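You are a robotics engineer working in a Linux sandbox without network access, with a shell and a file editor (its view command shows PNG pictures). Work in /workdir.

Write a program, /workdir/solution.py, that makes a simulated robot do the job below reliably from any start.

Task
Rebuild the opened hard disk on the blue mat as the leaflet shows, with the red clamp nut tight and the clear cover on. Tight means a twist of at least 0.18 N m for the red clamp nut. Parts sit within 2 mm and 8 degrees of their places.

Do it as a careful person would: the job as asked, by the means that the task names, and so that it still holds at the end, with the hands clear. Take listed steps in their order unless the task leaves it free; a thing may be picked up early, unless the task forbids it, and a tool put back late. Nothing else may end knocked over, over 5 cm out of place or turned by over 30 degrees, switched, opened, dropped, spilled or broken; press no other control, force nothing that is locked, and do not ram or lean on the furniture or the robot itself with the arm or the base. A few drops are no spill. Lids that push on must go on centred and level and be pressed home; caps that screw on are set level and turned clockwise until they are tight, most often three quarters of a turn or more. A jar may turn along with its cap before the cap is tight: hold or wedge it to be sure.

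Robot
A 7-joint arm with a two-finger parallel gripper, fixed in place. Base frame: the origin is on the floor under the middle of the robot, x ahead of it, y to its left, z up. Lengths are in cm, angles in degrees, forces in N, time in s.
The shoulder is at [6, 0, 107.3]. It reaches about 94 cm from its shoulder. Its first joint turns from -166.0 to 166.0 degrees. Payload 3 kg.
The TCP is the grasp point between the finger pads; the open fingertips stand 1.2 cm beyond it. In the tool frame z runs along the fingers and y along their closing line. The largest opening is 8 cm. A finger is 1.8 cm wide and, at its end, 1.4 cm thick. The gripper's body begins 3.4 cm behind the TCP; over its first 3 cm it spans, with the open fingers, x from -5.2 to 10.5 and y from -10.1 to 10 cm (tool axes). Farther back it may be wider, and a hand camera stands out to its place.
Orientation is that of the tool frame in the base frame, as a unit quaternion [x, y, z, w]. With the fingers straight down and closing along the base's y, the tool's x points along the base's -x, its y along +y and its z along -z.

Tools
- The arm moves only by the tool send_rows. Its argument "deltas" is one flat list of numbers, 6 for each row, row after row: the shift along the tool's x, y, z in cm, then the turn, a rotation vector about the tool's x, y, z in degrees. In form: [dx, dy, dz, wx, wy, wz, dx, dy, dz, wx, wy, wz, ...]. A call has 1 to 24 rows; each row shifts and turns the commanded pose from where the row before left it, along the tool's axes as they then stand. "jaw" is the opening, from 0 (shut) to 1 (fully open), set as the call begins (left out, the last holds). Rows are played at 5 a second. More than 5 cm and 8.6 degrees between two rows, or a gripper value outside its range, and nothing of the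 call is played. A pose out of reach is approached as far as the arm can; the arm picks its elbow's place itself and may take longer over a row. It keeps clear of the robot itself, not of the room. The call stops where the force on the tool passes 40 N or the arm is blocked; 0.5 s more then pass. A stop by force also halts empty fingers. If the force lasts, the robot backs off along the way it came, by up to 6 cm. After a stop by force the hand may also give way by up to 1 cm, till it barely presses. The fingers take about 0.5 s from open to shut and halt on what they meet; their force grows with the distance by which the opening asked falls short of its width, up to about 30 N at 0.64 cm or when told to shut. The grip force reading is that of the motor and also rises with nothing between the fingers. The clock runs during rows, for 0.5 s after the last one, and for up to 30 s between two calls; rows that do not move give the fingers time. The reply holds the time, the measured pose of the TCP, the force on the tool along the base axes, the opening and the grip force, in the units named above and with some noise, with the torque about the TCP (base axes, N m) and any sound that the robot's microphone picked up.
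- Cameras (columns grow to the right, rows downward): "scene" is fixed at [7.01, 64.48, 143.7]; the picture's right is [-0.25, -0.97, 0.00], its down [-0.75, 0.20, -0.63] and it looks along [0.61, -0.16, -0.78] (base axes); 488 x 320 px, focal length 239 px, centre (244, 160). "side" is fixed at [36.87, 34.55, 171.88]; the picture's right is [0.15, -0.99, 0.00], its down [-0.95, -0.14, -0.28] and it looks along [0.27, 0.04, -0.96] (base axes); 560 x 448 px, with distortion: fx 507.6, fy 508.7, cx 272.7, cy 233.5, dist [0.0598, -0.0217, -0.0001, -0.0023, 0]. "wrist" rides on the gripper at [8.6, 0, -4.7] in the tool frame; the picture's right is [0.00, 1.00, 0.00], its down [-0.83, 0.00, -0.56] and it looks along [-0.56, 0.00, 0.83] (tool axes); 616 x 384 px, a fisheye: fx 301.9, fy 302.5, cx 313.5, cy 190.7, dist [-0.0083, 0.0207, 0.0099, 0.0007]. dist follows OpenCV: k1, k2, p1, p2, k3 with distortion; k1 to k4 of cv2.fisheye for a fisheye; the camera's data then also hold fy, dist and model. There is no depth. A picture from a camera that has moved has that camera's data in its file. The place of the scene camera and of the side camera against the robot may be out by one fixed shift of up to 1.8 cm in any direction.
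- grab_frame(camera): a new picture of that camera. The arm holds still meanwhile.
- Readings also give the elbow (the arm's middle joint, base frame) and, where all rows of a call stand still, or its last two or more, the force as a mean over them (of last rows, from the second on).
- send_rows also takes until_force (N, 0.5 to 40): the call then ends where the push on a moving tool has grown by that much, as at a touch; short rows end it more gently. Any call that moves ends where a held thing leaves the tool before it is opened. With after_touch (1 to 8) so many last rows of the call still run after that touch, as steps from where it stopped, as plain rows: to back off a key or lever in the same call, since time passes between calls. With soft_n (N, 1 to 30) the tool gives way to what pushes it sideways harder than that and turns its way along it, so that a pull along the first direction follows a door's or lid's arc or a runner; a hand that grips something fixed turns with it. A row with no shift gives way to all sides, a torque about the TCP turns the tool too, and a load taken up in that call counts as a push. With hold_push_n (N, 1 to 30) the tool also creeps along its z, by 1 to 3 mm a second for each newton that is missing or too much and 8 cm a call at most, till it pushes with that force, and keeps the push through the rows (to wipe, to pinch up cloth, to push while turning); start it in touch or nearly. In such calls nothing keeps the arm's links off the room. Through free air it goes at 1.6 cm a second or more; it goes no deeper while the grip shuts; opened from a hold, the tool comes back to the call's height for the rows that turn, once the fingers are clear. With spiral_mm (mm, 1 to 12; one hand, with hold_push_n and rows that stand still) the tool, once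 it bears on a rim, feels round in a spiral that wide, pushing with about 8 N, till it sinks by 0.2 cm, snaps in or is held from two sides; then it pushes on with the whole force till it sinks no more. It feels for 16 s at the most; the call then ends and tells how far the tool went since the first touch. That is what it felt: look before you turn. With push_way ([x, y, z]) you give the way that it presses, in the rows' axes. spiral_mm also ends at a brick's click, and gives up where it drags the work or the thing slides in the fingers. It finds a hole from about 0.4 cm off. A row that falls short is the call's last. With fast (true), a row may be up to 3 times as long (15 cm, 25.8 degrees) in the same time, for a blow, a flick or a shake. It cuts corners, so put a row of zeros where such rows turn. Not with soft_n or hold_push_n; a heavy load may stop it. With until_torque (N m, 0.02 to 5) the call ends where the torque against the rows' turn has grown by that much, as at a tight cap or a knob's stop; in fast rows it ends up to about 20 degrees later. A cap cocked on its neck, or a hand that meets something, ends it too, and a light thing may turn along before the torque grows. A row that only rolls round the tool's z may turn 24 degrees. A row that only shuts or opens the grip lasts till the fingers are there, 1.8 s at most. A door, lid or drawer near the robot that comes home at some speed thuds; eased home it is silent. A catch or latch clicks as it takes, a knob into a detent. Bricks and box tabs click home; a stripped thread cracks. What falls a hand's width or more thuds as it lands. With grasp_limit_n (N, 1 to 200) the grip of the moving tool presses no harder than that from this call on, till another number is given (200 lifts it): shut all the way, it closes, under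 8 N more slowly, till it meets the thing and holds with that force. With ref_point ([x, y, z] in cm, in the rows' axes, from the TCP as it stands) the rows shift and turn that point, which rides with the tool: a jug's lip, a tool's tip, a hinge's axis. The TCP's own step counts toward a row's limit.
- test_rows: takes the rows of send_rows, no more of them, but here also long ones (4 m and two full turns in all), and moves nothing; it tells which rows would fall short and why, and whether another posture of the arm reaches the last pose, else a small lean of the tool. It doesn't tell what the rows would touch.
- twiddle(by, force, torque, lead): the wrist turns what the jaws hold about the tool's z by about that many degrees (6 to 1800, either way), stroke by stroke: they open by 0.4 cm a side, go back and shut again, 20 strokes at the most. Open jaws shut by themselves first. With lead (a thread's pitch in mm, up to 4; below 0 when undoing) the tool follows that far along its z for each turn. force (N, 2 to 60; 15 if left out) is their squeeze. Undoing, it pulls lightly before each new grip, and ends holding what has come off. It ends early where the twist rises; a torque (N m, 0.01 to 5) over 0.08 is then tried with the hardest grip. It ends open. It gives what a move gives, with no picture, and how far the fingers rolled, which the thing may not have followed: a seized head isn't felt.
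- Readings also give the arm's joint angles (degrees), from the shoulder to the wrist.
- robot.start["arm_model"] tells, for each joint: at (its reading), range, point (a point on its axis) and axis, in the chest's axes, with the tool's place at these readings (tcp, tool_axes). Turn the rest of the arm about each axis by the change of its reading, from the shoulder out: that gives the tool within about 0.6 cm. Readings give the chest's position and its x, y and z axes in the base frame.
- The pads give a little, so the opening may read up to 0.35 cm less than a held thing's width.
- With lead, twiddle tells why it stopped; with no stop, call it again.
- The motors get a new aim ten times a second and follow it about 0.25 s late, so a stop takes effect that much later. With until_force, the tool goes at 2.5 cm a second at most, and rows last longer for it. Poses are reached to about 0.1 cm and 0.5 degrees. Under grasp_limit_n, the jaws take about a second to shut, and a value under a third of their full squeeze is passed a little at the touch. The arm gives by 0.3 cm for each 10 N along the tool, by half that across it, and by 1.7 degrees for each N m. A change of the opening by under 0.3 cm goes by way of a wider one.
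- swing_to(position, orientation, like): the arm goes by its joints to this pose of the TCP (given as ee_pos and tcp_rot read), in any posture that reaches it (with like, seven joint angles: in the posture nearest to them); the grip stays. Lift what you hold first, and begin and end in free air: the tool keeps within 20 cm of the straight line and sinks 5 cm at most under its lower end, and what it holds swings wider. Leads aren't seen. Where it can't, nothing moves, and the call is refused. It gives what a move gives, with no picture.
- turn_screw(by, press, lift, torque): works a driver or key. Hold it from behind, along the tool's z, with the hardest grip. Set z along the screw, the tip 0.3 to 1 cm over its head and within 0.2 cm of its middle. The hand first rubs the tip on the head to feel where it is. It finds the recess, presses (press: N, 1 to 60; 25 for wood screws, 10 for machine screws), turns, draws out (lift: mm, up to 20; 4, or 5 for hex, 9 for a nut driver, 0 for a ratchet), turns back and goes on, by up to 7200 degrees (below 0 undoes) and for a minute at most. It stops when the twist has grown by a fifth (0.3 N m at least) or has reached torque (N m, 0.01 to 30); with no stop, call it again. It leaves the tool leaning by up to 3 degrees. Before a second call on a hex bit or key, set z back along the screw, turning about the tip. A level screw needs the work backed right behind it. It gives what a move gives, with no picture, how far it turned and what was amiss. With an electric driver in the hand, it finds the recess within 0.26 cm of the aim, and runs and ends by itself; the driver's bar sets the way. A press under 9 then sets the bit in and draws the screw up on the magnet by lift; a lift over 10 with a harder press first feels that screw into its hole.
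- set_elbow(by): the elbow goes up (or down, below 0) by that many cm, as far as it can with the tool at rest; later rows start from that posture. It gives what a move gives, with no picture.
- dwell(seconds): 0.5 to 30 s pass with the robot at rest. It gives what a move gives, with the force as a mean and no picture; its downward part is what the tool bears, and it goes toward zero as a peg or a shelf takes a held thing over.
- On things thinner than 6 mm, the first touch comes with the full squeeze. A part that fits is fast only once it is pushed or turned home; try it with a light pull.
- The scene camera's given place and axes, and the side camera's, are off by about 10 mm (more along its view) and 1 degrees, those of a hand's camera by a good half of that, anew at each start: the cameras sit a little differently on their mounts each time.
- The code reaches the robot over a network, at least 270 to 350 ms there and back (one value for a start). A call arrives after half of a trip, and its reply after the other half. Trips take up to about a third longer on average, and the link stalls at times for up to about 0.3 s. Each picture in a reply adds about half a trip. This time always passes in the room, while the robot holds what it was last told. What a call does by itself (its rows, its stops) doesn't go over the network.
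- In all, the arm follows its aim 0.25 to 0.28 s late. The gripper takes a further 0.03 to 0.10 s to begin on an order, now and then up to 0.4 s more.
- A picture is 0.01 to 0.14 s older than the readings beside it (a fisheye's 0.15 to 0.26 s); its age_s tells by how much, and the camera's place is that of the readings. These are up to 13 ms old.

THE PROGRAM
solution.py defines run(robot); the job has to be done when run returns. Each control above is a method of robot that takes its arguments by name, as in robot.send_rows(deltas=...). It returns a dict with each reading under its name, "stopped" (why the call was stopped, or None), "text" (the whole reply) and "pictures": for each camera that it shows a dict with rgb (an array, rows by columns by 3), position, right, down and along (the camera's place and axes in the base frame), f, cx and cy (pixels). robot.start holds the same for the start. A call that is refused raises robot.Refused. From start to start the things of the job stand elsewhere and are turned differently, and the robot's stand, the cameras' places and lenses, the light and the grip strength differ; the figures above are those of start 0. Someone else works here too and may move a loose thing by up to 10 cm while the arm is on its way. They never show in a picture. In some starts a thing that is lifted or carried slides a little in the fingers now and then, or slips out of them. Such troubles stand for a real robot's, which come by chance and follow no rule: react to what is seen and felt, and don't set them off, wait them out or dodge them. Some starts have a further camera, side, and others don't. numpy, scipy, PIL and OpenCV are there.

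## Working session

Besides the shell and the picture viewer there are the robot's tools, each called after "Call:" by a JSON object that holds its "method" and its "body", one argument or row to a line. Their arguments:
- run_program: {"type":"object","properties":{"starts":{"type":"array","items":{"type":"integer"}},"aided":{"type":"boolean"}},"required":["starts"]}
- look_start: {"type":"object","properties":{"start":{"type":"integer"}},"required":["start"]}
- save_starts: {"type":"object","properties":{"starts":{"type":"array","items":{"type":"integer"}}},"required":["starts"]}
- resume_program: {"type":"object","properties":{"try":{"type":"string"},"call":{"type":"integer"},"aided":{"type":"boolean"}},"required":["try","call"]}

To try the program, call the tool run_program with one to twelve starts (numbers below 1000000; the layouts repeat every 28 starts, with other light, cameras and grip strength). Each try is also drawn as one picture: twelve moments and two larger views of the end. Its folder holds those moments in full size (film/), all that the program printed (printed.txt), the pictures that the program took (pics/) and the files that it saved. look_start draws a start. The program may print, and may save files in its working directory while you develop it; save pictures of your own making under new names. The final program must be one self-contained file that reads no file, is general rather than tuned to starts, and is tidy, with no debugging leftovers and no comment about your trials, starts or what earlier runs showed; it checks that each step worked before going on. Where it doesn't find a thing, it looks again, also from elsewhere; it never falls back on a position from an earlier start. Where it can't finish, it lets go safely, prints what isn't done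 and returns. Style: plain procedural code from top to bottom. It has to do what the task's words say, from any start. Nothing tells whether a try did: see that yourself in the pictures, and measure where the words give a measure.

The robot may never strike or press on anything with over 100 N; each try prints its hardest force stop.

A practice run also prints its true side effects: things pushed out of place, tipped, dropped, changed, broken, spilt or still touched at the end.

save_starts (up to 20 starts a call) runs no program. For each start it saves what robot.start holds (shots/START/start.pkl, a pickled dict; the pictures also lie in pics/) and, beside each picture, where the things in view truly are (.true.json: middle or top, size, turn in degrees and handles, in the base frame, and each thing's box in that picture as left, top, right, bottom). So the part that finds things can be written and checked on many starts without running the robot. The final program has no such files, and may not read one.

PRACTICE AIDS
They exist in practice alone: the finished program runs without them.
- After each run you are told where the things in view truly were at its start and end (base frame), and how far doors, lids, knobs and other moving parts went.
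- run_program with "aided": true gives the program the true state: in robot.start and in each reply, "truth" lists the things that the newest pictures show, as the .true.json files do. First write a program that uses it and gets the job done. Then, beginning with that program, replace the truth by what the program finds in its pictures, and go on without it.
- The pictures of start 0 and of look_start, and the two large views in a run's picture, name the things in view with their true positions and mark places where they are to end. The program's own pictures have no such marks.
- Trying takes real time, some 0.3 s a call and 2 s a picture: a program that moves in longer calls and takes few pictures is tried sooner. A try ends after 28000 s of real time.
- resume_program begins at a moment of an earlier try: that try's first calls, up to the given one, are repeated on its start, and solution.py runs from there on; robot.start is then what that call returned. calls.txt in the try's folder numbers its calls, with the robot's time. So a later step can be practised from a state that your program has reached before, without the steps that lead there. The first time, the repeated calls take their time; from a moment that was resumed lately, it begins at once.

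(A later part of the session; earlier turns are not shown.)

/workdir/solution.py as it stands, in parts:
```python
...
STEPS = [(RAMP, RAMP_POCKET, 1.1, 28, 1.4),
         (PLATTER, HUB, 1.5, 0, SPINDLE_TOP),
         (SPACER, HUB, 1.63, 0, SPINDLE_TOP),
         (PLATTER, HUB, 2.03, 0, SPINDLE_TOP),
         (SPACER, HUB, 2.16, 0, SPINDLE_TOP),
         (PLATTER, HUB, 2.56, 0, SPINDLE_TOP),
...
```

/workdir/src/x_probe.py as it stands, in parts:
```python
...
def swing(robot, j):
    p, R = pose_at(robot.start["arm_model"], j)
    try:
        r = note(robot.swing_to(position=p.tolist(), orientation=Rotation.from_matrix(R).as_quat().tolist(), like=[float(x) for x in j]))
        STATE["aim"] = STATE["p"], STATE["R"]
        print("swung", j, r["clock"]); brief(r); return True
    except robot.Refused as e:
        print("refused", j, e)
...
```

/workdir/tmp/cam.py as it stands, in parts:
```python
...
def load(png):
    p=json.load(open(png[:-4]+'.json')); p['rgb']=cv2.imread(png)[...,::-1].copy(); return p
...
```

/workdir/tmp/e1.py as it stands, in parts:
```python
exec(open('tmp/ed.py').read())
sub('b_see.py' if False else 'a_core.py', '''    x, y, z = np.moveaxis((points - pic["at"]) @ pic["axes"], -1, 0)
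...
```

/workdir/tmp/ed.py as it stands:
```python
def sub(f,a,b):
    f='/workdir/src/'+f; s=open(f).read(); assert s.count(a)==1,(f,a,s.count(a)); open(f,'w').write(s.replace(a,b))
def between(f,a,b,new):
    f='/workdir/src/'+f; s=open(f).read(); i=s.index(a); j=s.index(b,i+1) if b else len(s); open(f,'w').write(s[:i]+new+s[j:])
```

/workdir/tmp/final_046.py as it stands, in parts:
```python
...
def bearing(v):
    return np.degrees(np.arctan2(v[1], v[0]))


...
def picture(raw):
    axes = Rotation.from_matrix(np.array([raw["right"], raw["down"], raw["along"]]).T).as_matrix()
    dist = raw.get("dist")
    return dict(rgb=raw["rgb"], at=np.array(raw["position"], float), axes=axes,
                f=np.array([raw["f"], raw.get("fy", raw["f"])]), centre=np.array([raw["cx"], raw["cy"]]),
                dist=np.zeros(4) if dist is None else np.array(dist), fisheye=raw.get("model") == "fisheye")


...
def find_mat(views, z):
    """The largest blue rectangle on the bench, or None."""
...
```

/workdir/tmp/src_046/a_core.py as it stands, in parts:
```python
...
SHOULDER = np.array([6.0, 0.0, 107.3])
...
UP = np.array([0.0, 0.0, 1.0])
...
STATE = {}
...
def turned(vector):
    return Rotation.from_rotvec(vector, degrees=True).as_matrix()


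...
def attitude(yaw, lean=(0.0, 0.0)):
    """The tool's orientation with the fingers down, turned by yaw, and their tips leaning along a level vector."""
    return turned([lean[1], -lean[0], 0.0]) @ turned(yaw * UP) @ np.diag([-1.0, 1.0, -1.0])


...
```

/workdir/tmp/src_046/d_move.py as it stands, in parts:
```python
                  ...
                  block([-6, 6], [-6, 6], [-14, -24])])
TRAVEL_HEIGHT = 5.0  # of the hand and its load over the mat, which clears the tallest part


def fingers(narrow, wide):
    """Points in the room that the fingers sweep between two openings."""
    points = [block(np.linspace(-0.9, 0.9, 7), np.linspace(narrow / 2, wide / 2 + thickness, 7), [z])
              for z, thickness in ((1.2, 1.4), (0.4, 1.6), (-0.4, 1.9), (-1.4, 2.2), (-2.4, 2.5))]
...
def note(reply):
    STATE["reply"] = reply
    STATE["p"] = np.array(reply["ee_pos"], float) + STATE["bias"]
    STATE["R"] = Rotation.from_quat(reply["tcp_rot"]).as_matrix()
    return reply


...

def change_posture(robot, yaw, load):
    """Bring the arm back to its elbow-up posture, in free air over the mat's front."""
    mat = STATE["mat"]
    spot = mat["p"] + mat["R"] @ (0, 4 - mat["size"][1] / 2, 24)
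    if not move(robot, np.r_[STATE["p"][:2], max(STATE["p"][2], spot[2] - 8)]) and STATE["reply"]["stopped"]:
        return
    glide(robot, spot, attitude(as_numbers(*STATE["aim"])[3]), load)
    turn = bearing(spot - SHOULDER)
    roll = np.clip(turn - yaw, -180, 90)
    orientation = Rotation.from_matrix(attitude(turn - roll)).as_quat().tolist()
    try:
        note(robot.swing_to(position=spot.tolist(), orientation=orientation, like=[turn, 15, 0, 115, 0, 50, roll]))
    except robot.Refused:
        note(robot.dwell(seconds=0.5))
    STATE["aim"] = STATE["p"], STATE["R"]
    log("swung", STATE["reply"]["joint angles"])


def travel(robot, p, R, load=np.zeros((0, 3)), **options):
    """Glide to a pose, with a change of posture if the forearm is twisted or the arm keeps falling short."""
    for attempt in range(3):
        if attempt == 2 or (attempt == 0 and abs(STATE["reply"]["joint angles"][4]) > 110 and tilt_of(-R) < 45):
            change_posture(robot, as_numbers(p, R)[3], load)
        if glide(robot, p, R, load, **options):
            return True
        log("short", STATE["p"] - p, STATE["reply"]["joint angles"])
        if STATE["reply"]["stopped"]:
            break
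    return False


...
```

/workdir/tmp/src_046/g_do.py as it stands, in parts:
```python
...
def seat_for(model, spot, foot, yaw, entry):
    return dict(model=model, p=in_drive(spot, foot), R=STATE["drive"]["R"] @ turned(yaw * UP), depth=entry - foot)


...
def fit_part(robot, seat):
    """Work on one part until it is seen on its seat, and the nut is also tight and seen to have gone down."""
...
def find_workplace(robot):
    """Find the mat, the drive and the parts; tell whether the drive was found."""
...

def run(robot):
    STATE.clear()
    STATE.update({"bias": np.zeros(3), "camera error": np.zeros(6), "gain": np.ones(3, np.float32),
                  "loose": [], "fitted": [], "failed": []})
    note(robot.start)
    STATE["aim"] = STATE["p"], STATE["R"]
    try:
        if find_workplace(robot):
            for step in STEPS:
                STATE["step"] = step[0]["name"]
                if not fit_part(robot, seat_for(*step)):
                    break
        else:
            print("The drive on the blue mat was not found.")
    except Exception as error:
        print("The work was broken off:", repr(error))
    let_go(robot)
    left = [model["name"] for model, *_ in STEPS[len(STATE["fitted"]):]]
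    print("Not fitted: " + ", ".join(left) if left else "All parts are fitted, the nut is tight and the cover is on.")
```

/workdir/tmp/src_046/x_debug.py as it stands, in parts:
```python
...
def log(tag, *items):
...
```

Call:
{"method": "run_program", "body": {
  "starts": [455],
  "aided": true
}}

```text
start 455: the program ran to its end; ended at 14 s after 8 calls; force stops 0; side effects: none; picture: runs/052_start455/film.png
truly, at the start (base frame, cm): platter middle [6.6, 78.9, 77.3], turned 3.0 degrees; spacer ring middle [17.2, 69.9, 77.2], turned 16.0 degrees; platter middle [7.1, 69.5, 77.3], turned 3.0 degrees; spacer ring middle [18.8, 64.2, 77.2], turned 16.0 degrees; platter middle [7.7, 60.0, 77.3], turned 3.0 degrees; orange head ramp middle [36.1, 59.9, 75.9], turned 63.0 degrees; silver magnet yoke middle [46.7, 56.9, 77.1], turned 3.0 degrees; head stack middle [59.3, 55.3, 76.5], turned -125.0 degrees; blue magnet yoke middle [50.9, 57.1, 76.9], turned 3.0 degrees; white air filter middle [29.4, 61.7, 76.0], turned 41.0 degrees; clear service cover middle [52.7, 71.2, 77.3], turned -174.0 degrees; red clamp nut middle [20.4, 58.6, 77.4], turned 16.0 degrees; black fan middle [-17.0, 56.5, 78.2], turned 10.0 degrees; purple cache battery middle [-9.0, 56.5, 77.3], turned -12.0 degrees; thumb nut middle [-32.5, 55.0, 76.2], turned 0.0 degrees
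truly, at the end (base frame, cm): platter middle [6.6, 78.9, 77.3], turned 3.0 degrees; spacer ring middle [17.2, 69.9, 77.2], turned 16.0 degrees; platter middle [7.1, 69.5, 77.3], turned 3.0 degrees; spacer ring middle [18.8, 64.2, 77.2], turned 16.0 degrees; platter middle [7.7, 60.0, 77.3], turned 3.0 degrees; orange head ramp middle [36.1, 59.9, 75.9], turned 63.0 degrees; silver magnet yoke middle [46.7, 56.9, 77.1], turned 3.0 degrees; head stack middle [59.3, 55.3, 76.5], turned -125.0 degrees; blue magnet yoke middle [50.9, 57.1, 76.9], turned 3.0 degrees; white air filter middle [29.4, 61.7, 76.0], turned 41.0 degrees; clear service cover middle [52.7, 71.2, 77.3], turned -174.0 degrees; red clamp nut middle [20.4, 58.6, 77.4], turned 16.0 degrees; parts board middle [52.5, 57.2, 76.4], turned 3.0 degrees
[-14.47, 36.49, 110.89] [55.2, -43.8, 52.7, 135.7, 34.4, 77.1, 90.0] [-9.89, -11.39, 133.88] [-0.8, 0.0, -1.1] None []
[-1, 0, 0] every row is in reach
[0, 0, 2] 19, 20, 21, 22, 23, 24 (row 6: the arm would meet the robot's body; short by 0.4 cm and 0.0 degrees; no clear posture reaches the last pose from here)
[-1, 0, 1] every row is in reach
[-1, -0.5, 0.5] every row is in reach
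swung [115, -44, 53, 118, 34, 90, 90] 4.3
[-38.51, -7.5, 121.08] [113.9, -45.0, 53.4, 117.9, 34.8, 90.5, 89.4] [7.89, -20.03, 133.34] [0.4, 0.3, -0.4] None []
swung [140, -45, 30, 60, 0, 90, 0] 7.4
[-13.64, -19.6, 172.6] [137.3, -46.2, 28.7, 60.1, 3.5, 90.0, -1.6] [16.38, -14.99, 134.47] [0.4, -0.2, 0.0] None []
swung [45, -45, 0, 60, 0, 90, 0] 11.0
[11.49, 5.44, 177.82] [45.3, -45.2, 0.0, 60.3, -0.2, 89.8, 0.3] [-5.98, -11.71, 135.46] [0.2, 0.7, 0.1] None []
swung [45, -15, 0, 135, 0, 60, 0] 14.3
[38.52, 32.52, 107.15] [42.1, -15.0, 2.8, 135.0, 1.1, 59.9, -1.0] [5.55, 0.31, 139.84] [-0.1, -0.3, -0.4] None []
```

View /workdir/runs/052_start455/film.png

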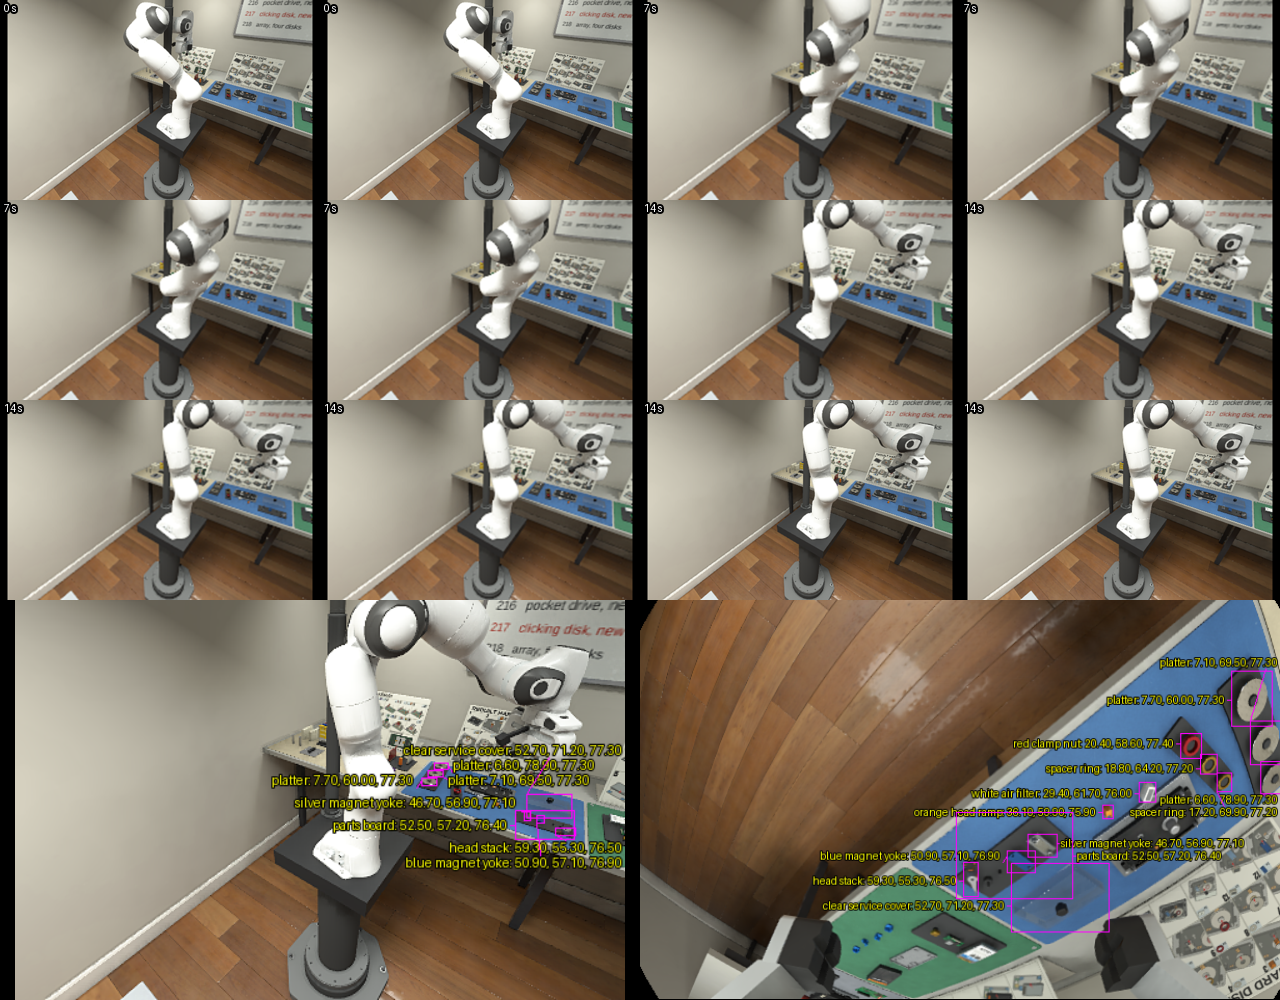

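Call:
{"method": "save_starts", "body": {
  "starts": [1295,1323,1351,1379,1407,1435,1463,1491,1519,1547,1575,1603,1631,1659,1687,1715,1743,1771,1799,1827]
}}

```text
shots/1295: start.pkl, pics/000_scene.true.json, pics/000_wrist.true.json, pics/000_side.true.json
shots/1323: start.pkl, pics/000_scene.true.json, pics/000_wrist.true.json, pics/000_side.true.json
shots/1351: start.pkl, pics/000_scene.true.json, pics/000_wrist.true.json, pics/000_side.true.json
shots/1379: start.pkl, pics/000_scene.true.json, pics/000_wrist.true.json, pics/000_side.true.json
shots/1407: start.pkl, pics/000_scene.true.json, pics/000_wrist.true.json, pics/000_side.true.json
shots/1435: start.pkl, pics/000_scene.true.json, pics/000_wrist.true.json, pics/000_side.true.json
shots/1463: start.pkl, pics/000_scene.true.json, pics/000_wrist.true.json, pics/000_side.true.json
shots/1491: start.pkl, pics/000_scene.true.json, pics/000_wrist.true.json, pics/000_side.true.json
shots/1519: start.pkl, pics/000_scene.true.json, pics/000_wrist.true.json, pics/000_side.true.json
shots/1547: start.pkl, pics/000_scene.true.json, pics/000_wrist.true.json, pics/000_side.true.json
shots/1575: start.pkl, pics/000_scene.true.json, pics/000_wrist.true.json, pics/000_side.true.json
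shots/1603: start.pkl, pics/000_scene.true.json, pics/000_wrist.true.json, pics/000_side.true.json
shots/1631: start.pkl, pics/000_scene.true.json, pics/000_wrist.true.json, pics/000_side.true.json
shots/1659: start.pkl, pics/000_scene.true.json, pics/000_wrist.true.json, pics/000_side.true.json
shots/1687: start.pkl, pics/000_scene.true.json, pics/000_wrist.true.json, pics/000_side.true.json
shots/1715: start.pkl, pics/000_scene.true.json, pics/000_wrist.true.json, pics/000_side.true.json
shots/1743: start.pkl, pics/000_scene.true.json, pics/000_wrist.true.json, pics/000_side.true.json
shots/1771: start.pkl, pics/000_scene.true.json, pics/000_wrist.true.json, pics/000_side.true.json
shots/1799: start.pkl, pics/000_scene.true.json, pics/000_wrist.true.json, pics/000_side.true.json
shots/1827: start.pkl, pics/000_scene.true.json, pics/000_wrist.true.json, pics/000_side.true.json
```

Call:
{"method": "save_starts", "body": {
  "starts": [1169,1197,1225,1253,1281,1309,1337,1365,1393,1421,1018,1046,1074,1102,1130,1017,1045,1073,1101,1129]
}}

```text
shots/1169: start.pkl, pics/000_scene.true.json, pics/000_wrist.true.json, pics/000_side.true.json
shots/1197: start.pkl, pics/000_scene.true.json, pics/000_wrist.true.json, pics/000_side.true.json
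shots/1225: start.pkl, pics/000_scene.true.json, pics/000_wrist.true.json, pics/000_side.true.json
shots/1253: start.pkl, pics/000_scene.true.json, pics/000_wrist.true.json, pics/000_side.true.json
shots/1281: start.pkl, pics/000_scene.true.json, pics/000_wrist.true.json, pics/000_side.true.json
shots/1309: start.pkl, pics/000_scene.true.json, pics/000_wrist.true.json, pics/000_side.true.json
shots/1337: start.pkl, pics/000_scene.true.json, pics/000_wrist.true.json, pics/000_side.true.json
shots/1365: start.pkl, pics/000_scene.true.json, pics/000_wrist.true.json, pics/000_side.true.json
shots/1393: start.pkl, pics/000_scene.true.json, pics/000_wrist.true.json, pics/000_side.true.json
shots/1421: start.pkl, pics/000_scene.true.json, pics/000_wrist.true.json, pics/000_side.true.json
shots/1018: start.pkl, pics/000_scene.true.json, pics/000_wrist.true.json, pics/000_side.true.json
shots/1046: start.pkl, pics/000_scene.true.json, pics/000_wrist.true.json, pics/000_side.true.json
shots/1074: start.pkl, pics/000_scene.true.json, pics/000_wrist.true.json, pics/000_side.true.json
shots/1102: start.pkl, pics/000_scene.true.json, pics/000_wrist.true.json, pics/000_side.true.json
shots/1130: start.pkl, pics/000_scene.true.json, pics/000_wrist.true.json, pics/000_side.true.json
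shots/1017: start.pkl, pics/000_scene.true.json, pics/000_wrist.true.json, pics/000_side.true.json
shots/1045: start.pkl, pics/000_scene.true.json, pics/000_wrist.true.json, pics/000_side.true.json
shots/1073: start.pkl, pics/000_scene.true.json, pics/000_wrist.true.json, pics/000_side.true.json
shots/1101: start.pkl, pics/000_scene.true.json, pics/000_wrist.true.json, pics/000_side.true.json
shots/1129: start.pkl, pics/000_scene.true.json, pics/000_wrist.true.json, pics/000_side.true.json
```

```bash
cd /workdir && python3 - <<'E'
import pickle,numpy as np,glob,json,os,sys
sys.path.insert(0,'tmp')
import final_046 as S
rows=[]
for d in glob.glob('shots/*'):
    s=pickle.load(open(d+'/start.pkl','rb')); n=int(d[6:])
    mat=S.find_mat([S.picture(r) for r in s['pictures'].values()],75.2)
    rows.append((round(S.bearing(np.array(s['ee_pos'])-S.SHOULDER)),n,n%28,round(S.bearing(mat['p']-S.SHOULDER)) if mat else None,s['ee_pos'],s['joint angles']))
rows.sort()
for r in rows[:5]+rows[-16:]: print(r)
print(sorted({(r[2],r[3]) for r in rows if r[1]<28}))
E
```

```text
(-34, 10, 10, -6, [42.04, -24.25, 104.13], [12.4, -24.5, -44.2, 141.5, -19.9, 58.1, -18.3])
(-6, 2, 2, 30, [43.58, -4.04, 100.11], [-5.2, -24.5, -1.0, 155.0, -0.6, 49.5, -5.8])
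(0, 1102, 10, -5, [52.87, -0.25, 105.22], [0.0, -12.3, -0.3, 135.3, -0.1, 57.0, -0.3])
(8, 1, 1, 37, [47.73, 5.63, 103.51], [7.2, -19.4, 0.5, 145.0, 0.2, 54.4, 7.6])
(9, 1046, 10, -7, [48.57, 7.01, 106.4], [8.5, -19.6, 0.8, 140.6, 0.3, 59.0, 9.1])
(87, 1379, 7, 68, [9.14, 51.41, 105.77], [75.5, -4.8, 10.8, 126.1, 1.0, 58.5, 85.7])
(91, 1127, 7, 67, [5.33, 39.3, 108.05], [66.2, -30.0, 22.7, 144.8, 12.4, 63.8, 80.5])
(91, 1295, 7, 69, [5.24, 41.31, 110.23], [65.9, -27.1, 22.5, 139.3, 11.0, 66.4, 81.7])
(91, 1393, 21, 51, [4.81, 45.53, 109.16], [60.2, -19.3, 29.0, 133.6, 10.3, 63.8, 83.2])
(93, 1435, 7, 68, [4.08, 43.36, 107.82], [61.5, -22.8, 28.9, 138.5, 12.2, 62.3, 82.7])
(94, 1827, 7, 68, [2.08, 52.15, 107.24], [71.5, -4.5, 22.3, 123.3, 1.9, 60.9, 92.8])
(95, 1029, 21, 51, [2.39, 38.97, 110.57], [64.3, -33.0, 27.2, 142.0, 15.5, 68.7, 81.8])
(96, 1141, 21, 51, [1.95, 37.62, 103.71], [66.2, -31.5, 29.0, 151.3, 17.4, 58.1, 82.1])
(96, 1309, 21, 53, [1.57, 42.48, 101.54], [55.7, -21.5, 39.6, 145.1, 17.0, 53.0, 82.9])
(101, 1183, 7, 70, [-3.16, 46.5, 110.74], [51.4, -20.7, 45.2, 128.4, 15.8, 67.3, 88.5])
(102, 1421, 21, 51, [-4.43, 48.31, 110.02], [38.5, -20.9, 58.1, 125.3, 19.3, 67.2, 87.2])
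(104, 1015, 7, 69, [-5.39, 45.76, 100.72], [44.0, -16.0, 58.9, 137.7, 17.4, 52.0, 91.0])
(110, 1129, 9, 56, [-12.24, 49.72, 109.94], [65.0, -5.9, 43.9, 119.3, 4.5, 65.1, 106.8])
(117, 1099, 7, 69, [-16.2, 44.37, 105.35], [110.1, -7.7, 6.4, 130.1, 1.0, 57.5, 115.9])
(119, 455, 7, 67, [-14.47, 36.49, 110.89], [55.2, -43.8, 52.7, 135.7, 34.4, 77.1, 90.0])
(119, 1155, 7, 68, [-13.33, 35.32, 110.88], [55.9, -46.9, 51.0, 138.0, 35.4, 78.5, 88.0])
[(0, 38), (1, 37), (2, 30), (3, 42), (4, 39), (5, 36), (6, 33), (7, 69), (8, 41), (9, 57), (10, -6), (11, 39), (12, 52), (13, 38), (14, 35), (15, 28), (16, 33), (17, 37), (18, 38), (19, 33), (20, 33), (21, 51), (22, 44), (23, 30), (24, 29), (25, 32), (26, 24), (27, 33)]
```

```bash
cd /workdir && python3 - <<'E'
exec(open('tmp/ed.py').read())
sub('d_move.py','''TRAVEL_HEIGHT = 5.0  # of the hand and its load over the mat, which clears the tallest part
''','''TRAVEL_HEIGHT = 5.0  # of the hand and its load over the mat, which clears the tallest part

# Joint angles: the hand in front of the robot, and the way there from behind the mast at the robot's back left.
READY = (45, -15, 0, 135, 0, 60, 0)
ROUND_THE_MAST = [(115, -44, 53, 118, 34, 90, 90), (140, -45, 30, 60, 0, 90, 0), (45, -45, 0, 60, 0, 90, 0), READY]
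''')
sub('d_move.py','''def change_posture(robot, yaw, load):''','''def swing(robot, p, R, joints):
    """Go by the joints to a pose, in the posture nearest to these angles; False if the arm finds no way."""
    try:
        note(robot.swing_to(position=p.tolist(), orientation=Rotation.from_matrix(R).as_quat().tolist(),
                            like=[float(angle) for angle in joints]))
    except robot.Refused:
        return False
    STATE["aim"] = STATE["p"], STATE["R"]
    return not STATE["reply"]["stopped"]


def take_posture(robot, joints):
    arm = robot.start["arm_model"]
    p, R = np.array(arm["tcp"]), np.array(arm["tool_axes"]).T
    for point, axis, change in list(zip(arm["point"], arm["axis"], np.subtract(joints, arm["at"])))[::-1]:
        turn = turned(change * np.array(axis))
        p, R = point + turn @ (p - point), turn @ R
    return swing(robot, p + SHOULDER[2] * UP, R, joints)


def come_forward(robot):
    """Bring a hand that is behind the shoulder to the front, round the mast if that bars the way."""
    if abs(bearing(STATE["p"] - SHOULDER)) < 90 or take_posture(robot, READY):
        return True
    return all(take_posture(robot, joints) for joints in ROUND_THE_MAST)


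def change_posture(robot, yaw, load):''')
s=open('src/d_move.py').read()
i=s.index('    orientation = Rotation.from_matrix(attitude(turn - roll))'); j=s.index('def travel(')
print(s[i:j])
s=s[:i]+'    swing(robot, spot, attitude(turn - roll), (turn, 15, 0, 115, 0, 50, roll))\n    log("swung", STATE["reply"]["joint angles"])\n\n\n'+s[j:]
open('src/d_move.py','w').write(s)
s=open('src/g_do.py').read()
print(s[s.index('def run('):])
E
python3 - <<'E'
import pickle,numpy as np
from scipy.spatial.transform import Rotation
import glob
print({tuple(np.round(pickle.load(open(d+'/start.pkl','rb'))['tcp_rot'],1)) for d in glob.glob('/workdir/shots/*')})
E
```

```text
    orientation = Rotation.from_matrix(attitude(turn - roll)).as_quat().tolist()
    try:
        note(robot.swing_to(position=spot.tolist(), orientation=orientation, like=[turn, 15, 0, 115, 0, 50, roll]))
    except robot.Refused:
        note(robot.dwell(seconds=0.5))
    STATE["aim"] = STATE["p"], STATE["R"]
    log("swung", STATE["reply"]["joint angles"])



def run(robot):
    STATE.clear()
    STATE.update({"bias": np.zeros(3), "camera error": np.zeros(6), "gain": np.ones(3, np.float32),
                  "loose": [], "fitted": [], "failed": []})
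    note(robot.start)
    STATE["aim"] = STATE["p"], STATE["R"]
    try:
        if find_workplace(robot):
            for step in STEPS:
                STATE["step"] = step[0]["name"]
                if not fit_part(robot, seat_for(*step)):
                    break
        else:
            print("The drive on the blue mat was not found.")
    except Exception as error:
        print("The work was broken off:", repr(error))
    let_go(robot)
    left = [model["name"] for model, *_ in STEPS[len(STATE["fitted"]):]]
    print("Not fitted: " + ", ".join(left) if left else "All parts are fitted, the nut is tight and the cover is on.")

{(np.float64(0.0), np.float64(1.0), np.float64(0.0), np.float64(0.0))}
```

```bash
cd /workdir && python3 - <<'E'
exec(open('tmp/ed.py').read())
sub('g_do.py','''        if find_workplace(robot):
            for step in STEPS:
                STATE["step"] = step[0]["name"]
                if not fit_part(robot, seat_for(*step)):
                    break
        else:
            print("The drive on the blue mat was not found.")
''','''        if not come_forward(robot):
            print("The arm found no way to the bench.")
        elif not find_workplace(robot):
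            print("The drive on the blue mat was not found.")
        else:
            for step in STEPS:
                STATE["step"] = step[0]["name"]
                if not fit_part(robot, seat_for(*step)):
                    break
''')
E
./final.sh; awk 'length>130' solution.py; diff tmp/final_046.py solution.py; cp solution.py tmp/final_055.py; rm -rf tmp/src_055; cp -r src tmp/src_055
```

```text
1633 solution.py
e1776e75528ad6c5da9d7738e13742d6  solution.py
663a664,667
> # Joint angles: the hand in front of the robot, and the way there from behind the mast at the robot's back left.
> READY = (45, -15, 0, 135, 0, 60, 0)
> ROUND_THE_MAST = [(115, -44, 53, 118, 34, 90, 90), (140, -45, 30, 60, 0, 90, 0), (45, -45, 0, 60, 0, 90, 0), READY]
> 
762a767,793
> def swing(robot, p, R, joints):
>     """Go by the joints to a pose, in the posture nearest to these angles; False if the arm finds no way."""
>     try:
>         note(robot.swing_to(position=p.tolist(), orientation=Rotation.from_matrix(R).as_quat().tolist(),
>                             like=[float(angle) for angle in joints]))
>     except robot.Refused:
>         return False
>     STATE["aim"] = STATE["p"], STATE["R"]
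>     return not STATE["reply"]["stopped"]
> 
> 
> def take_posture(robot, joints):
>     arm = robot.start["arm_model"]
>     p, R = np.array(arm["tcp"]), np.array(arm["tool_axes"]).T
>     for point, axis, change in list(zip(arm["point"], arm["axis"], np.subtract(joints, arm["at"])))[::-1]:
>         turn = turned(change * np.array(axis))
>         p, R = point + turn @ (p - point), turn @ R
>     return swing(robot, p + SHOULDER[2] * UP, R, joints)
> 
> 
> def come_forward(robot):
>     """Bring a hand that is behind the shoulder to the front, round the mast if that bars the way."""
>     if abs(bearing(STATE["p"] - SHOULDER)) < 90 or take_posture(robot, READY):
>         return True
>     return all(take_posture(robot, joints) for joints in ROUND_THE_MAST)
> 
> 
772,777c803
<     orientation = Rotation.from_matrix(attitude(turn - roll)).as_quat().tolist()
<     try:
<         note(robot.swing_to(position=spot.tolist(), orientation=orientation, like=[turn, 15, 0, 115, 0, 50, roll]))
<     except robot.Refused:
<         note(robot.dwell(seconds=0.5))
<     STATE["aim"] = STATE["p"], STATE["R"]
---
>     swing(robot, spot, attitude(turn - roll), (turn, 15, 0, 115, 0, 50, roll))
1595c1621,1625
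<         if find_workplace(robot):
---
>         if not come_forward(robot):
>             print("The arm found no way to the bench.")
>         elif not find_workplace(robot):
>             print("The drive on the blue mat was not found.")
>         else:
1599,1600d1628
<         else:
<             print("The drive on the blue mat was not found.")
```

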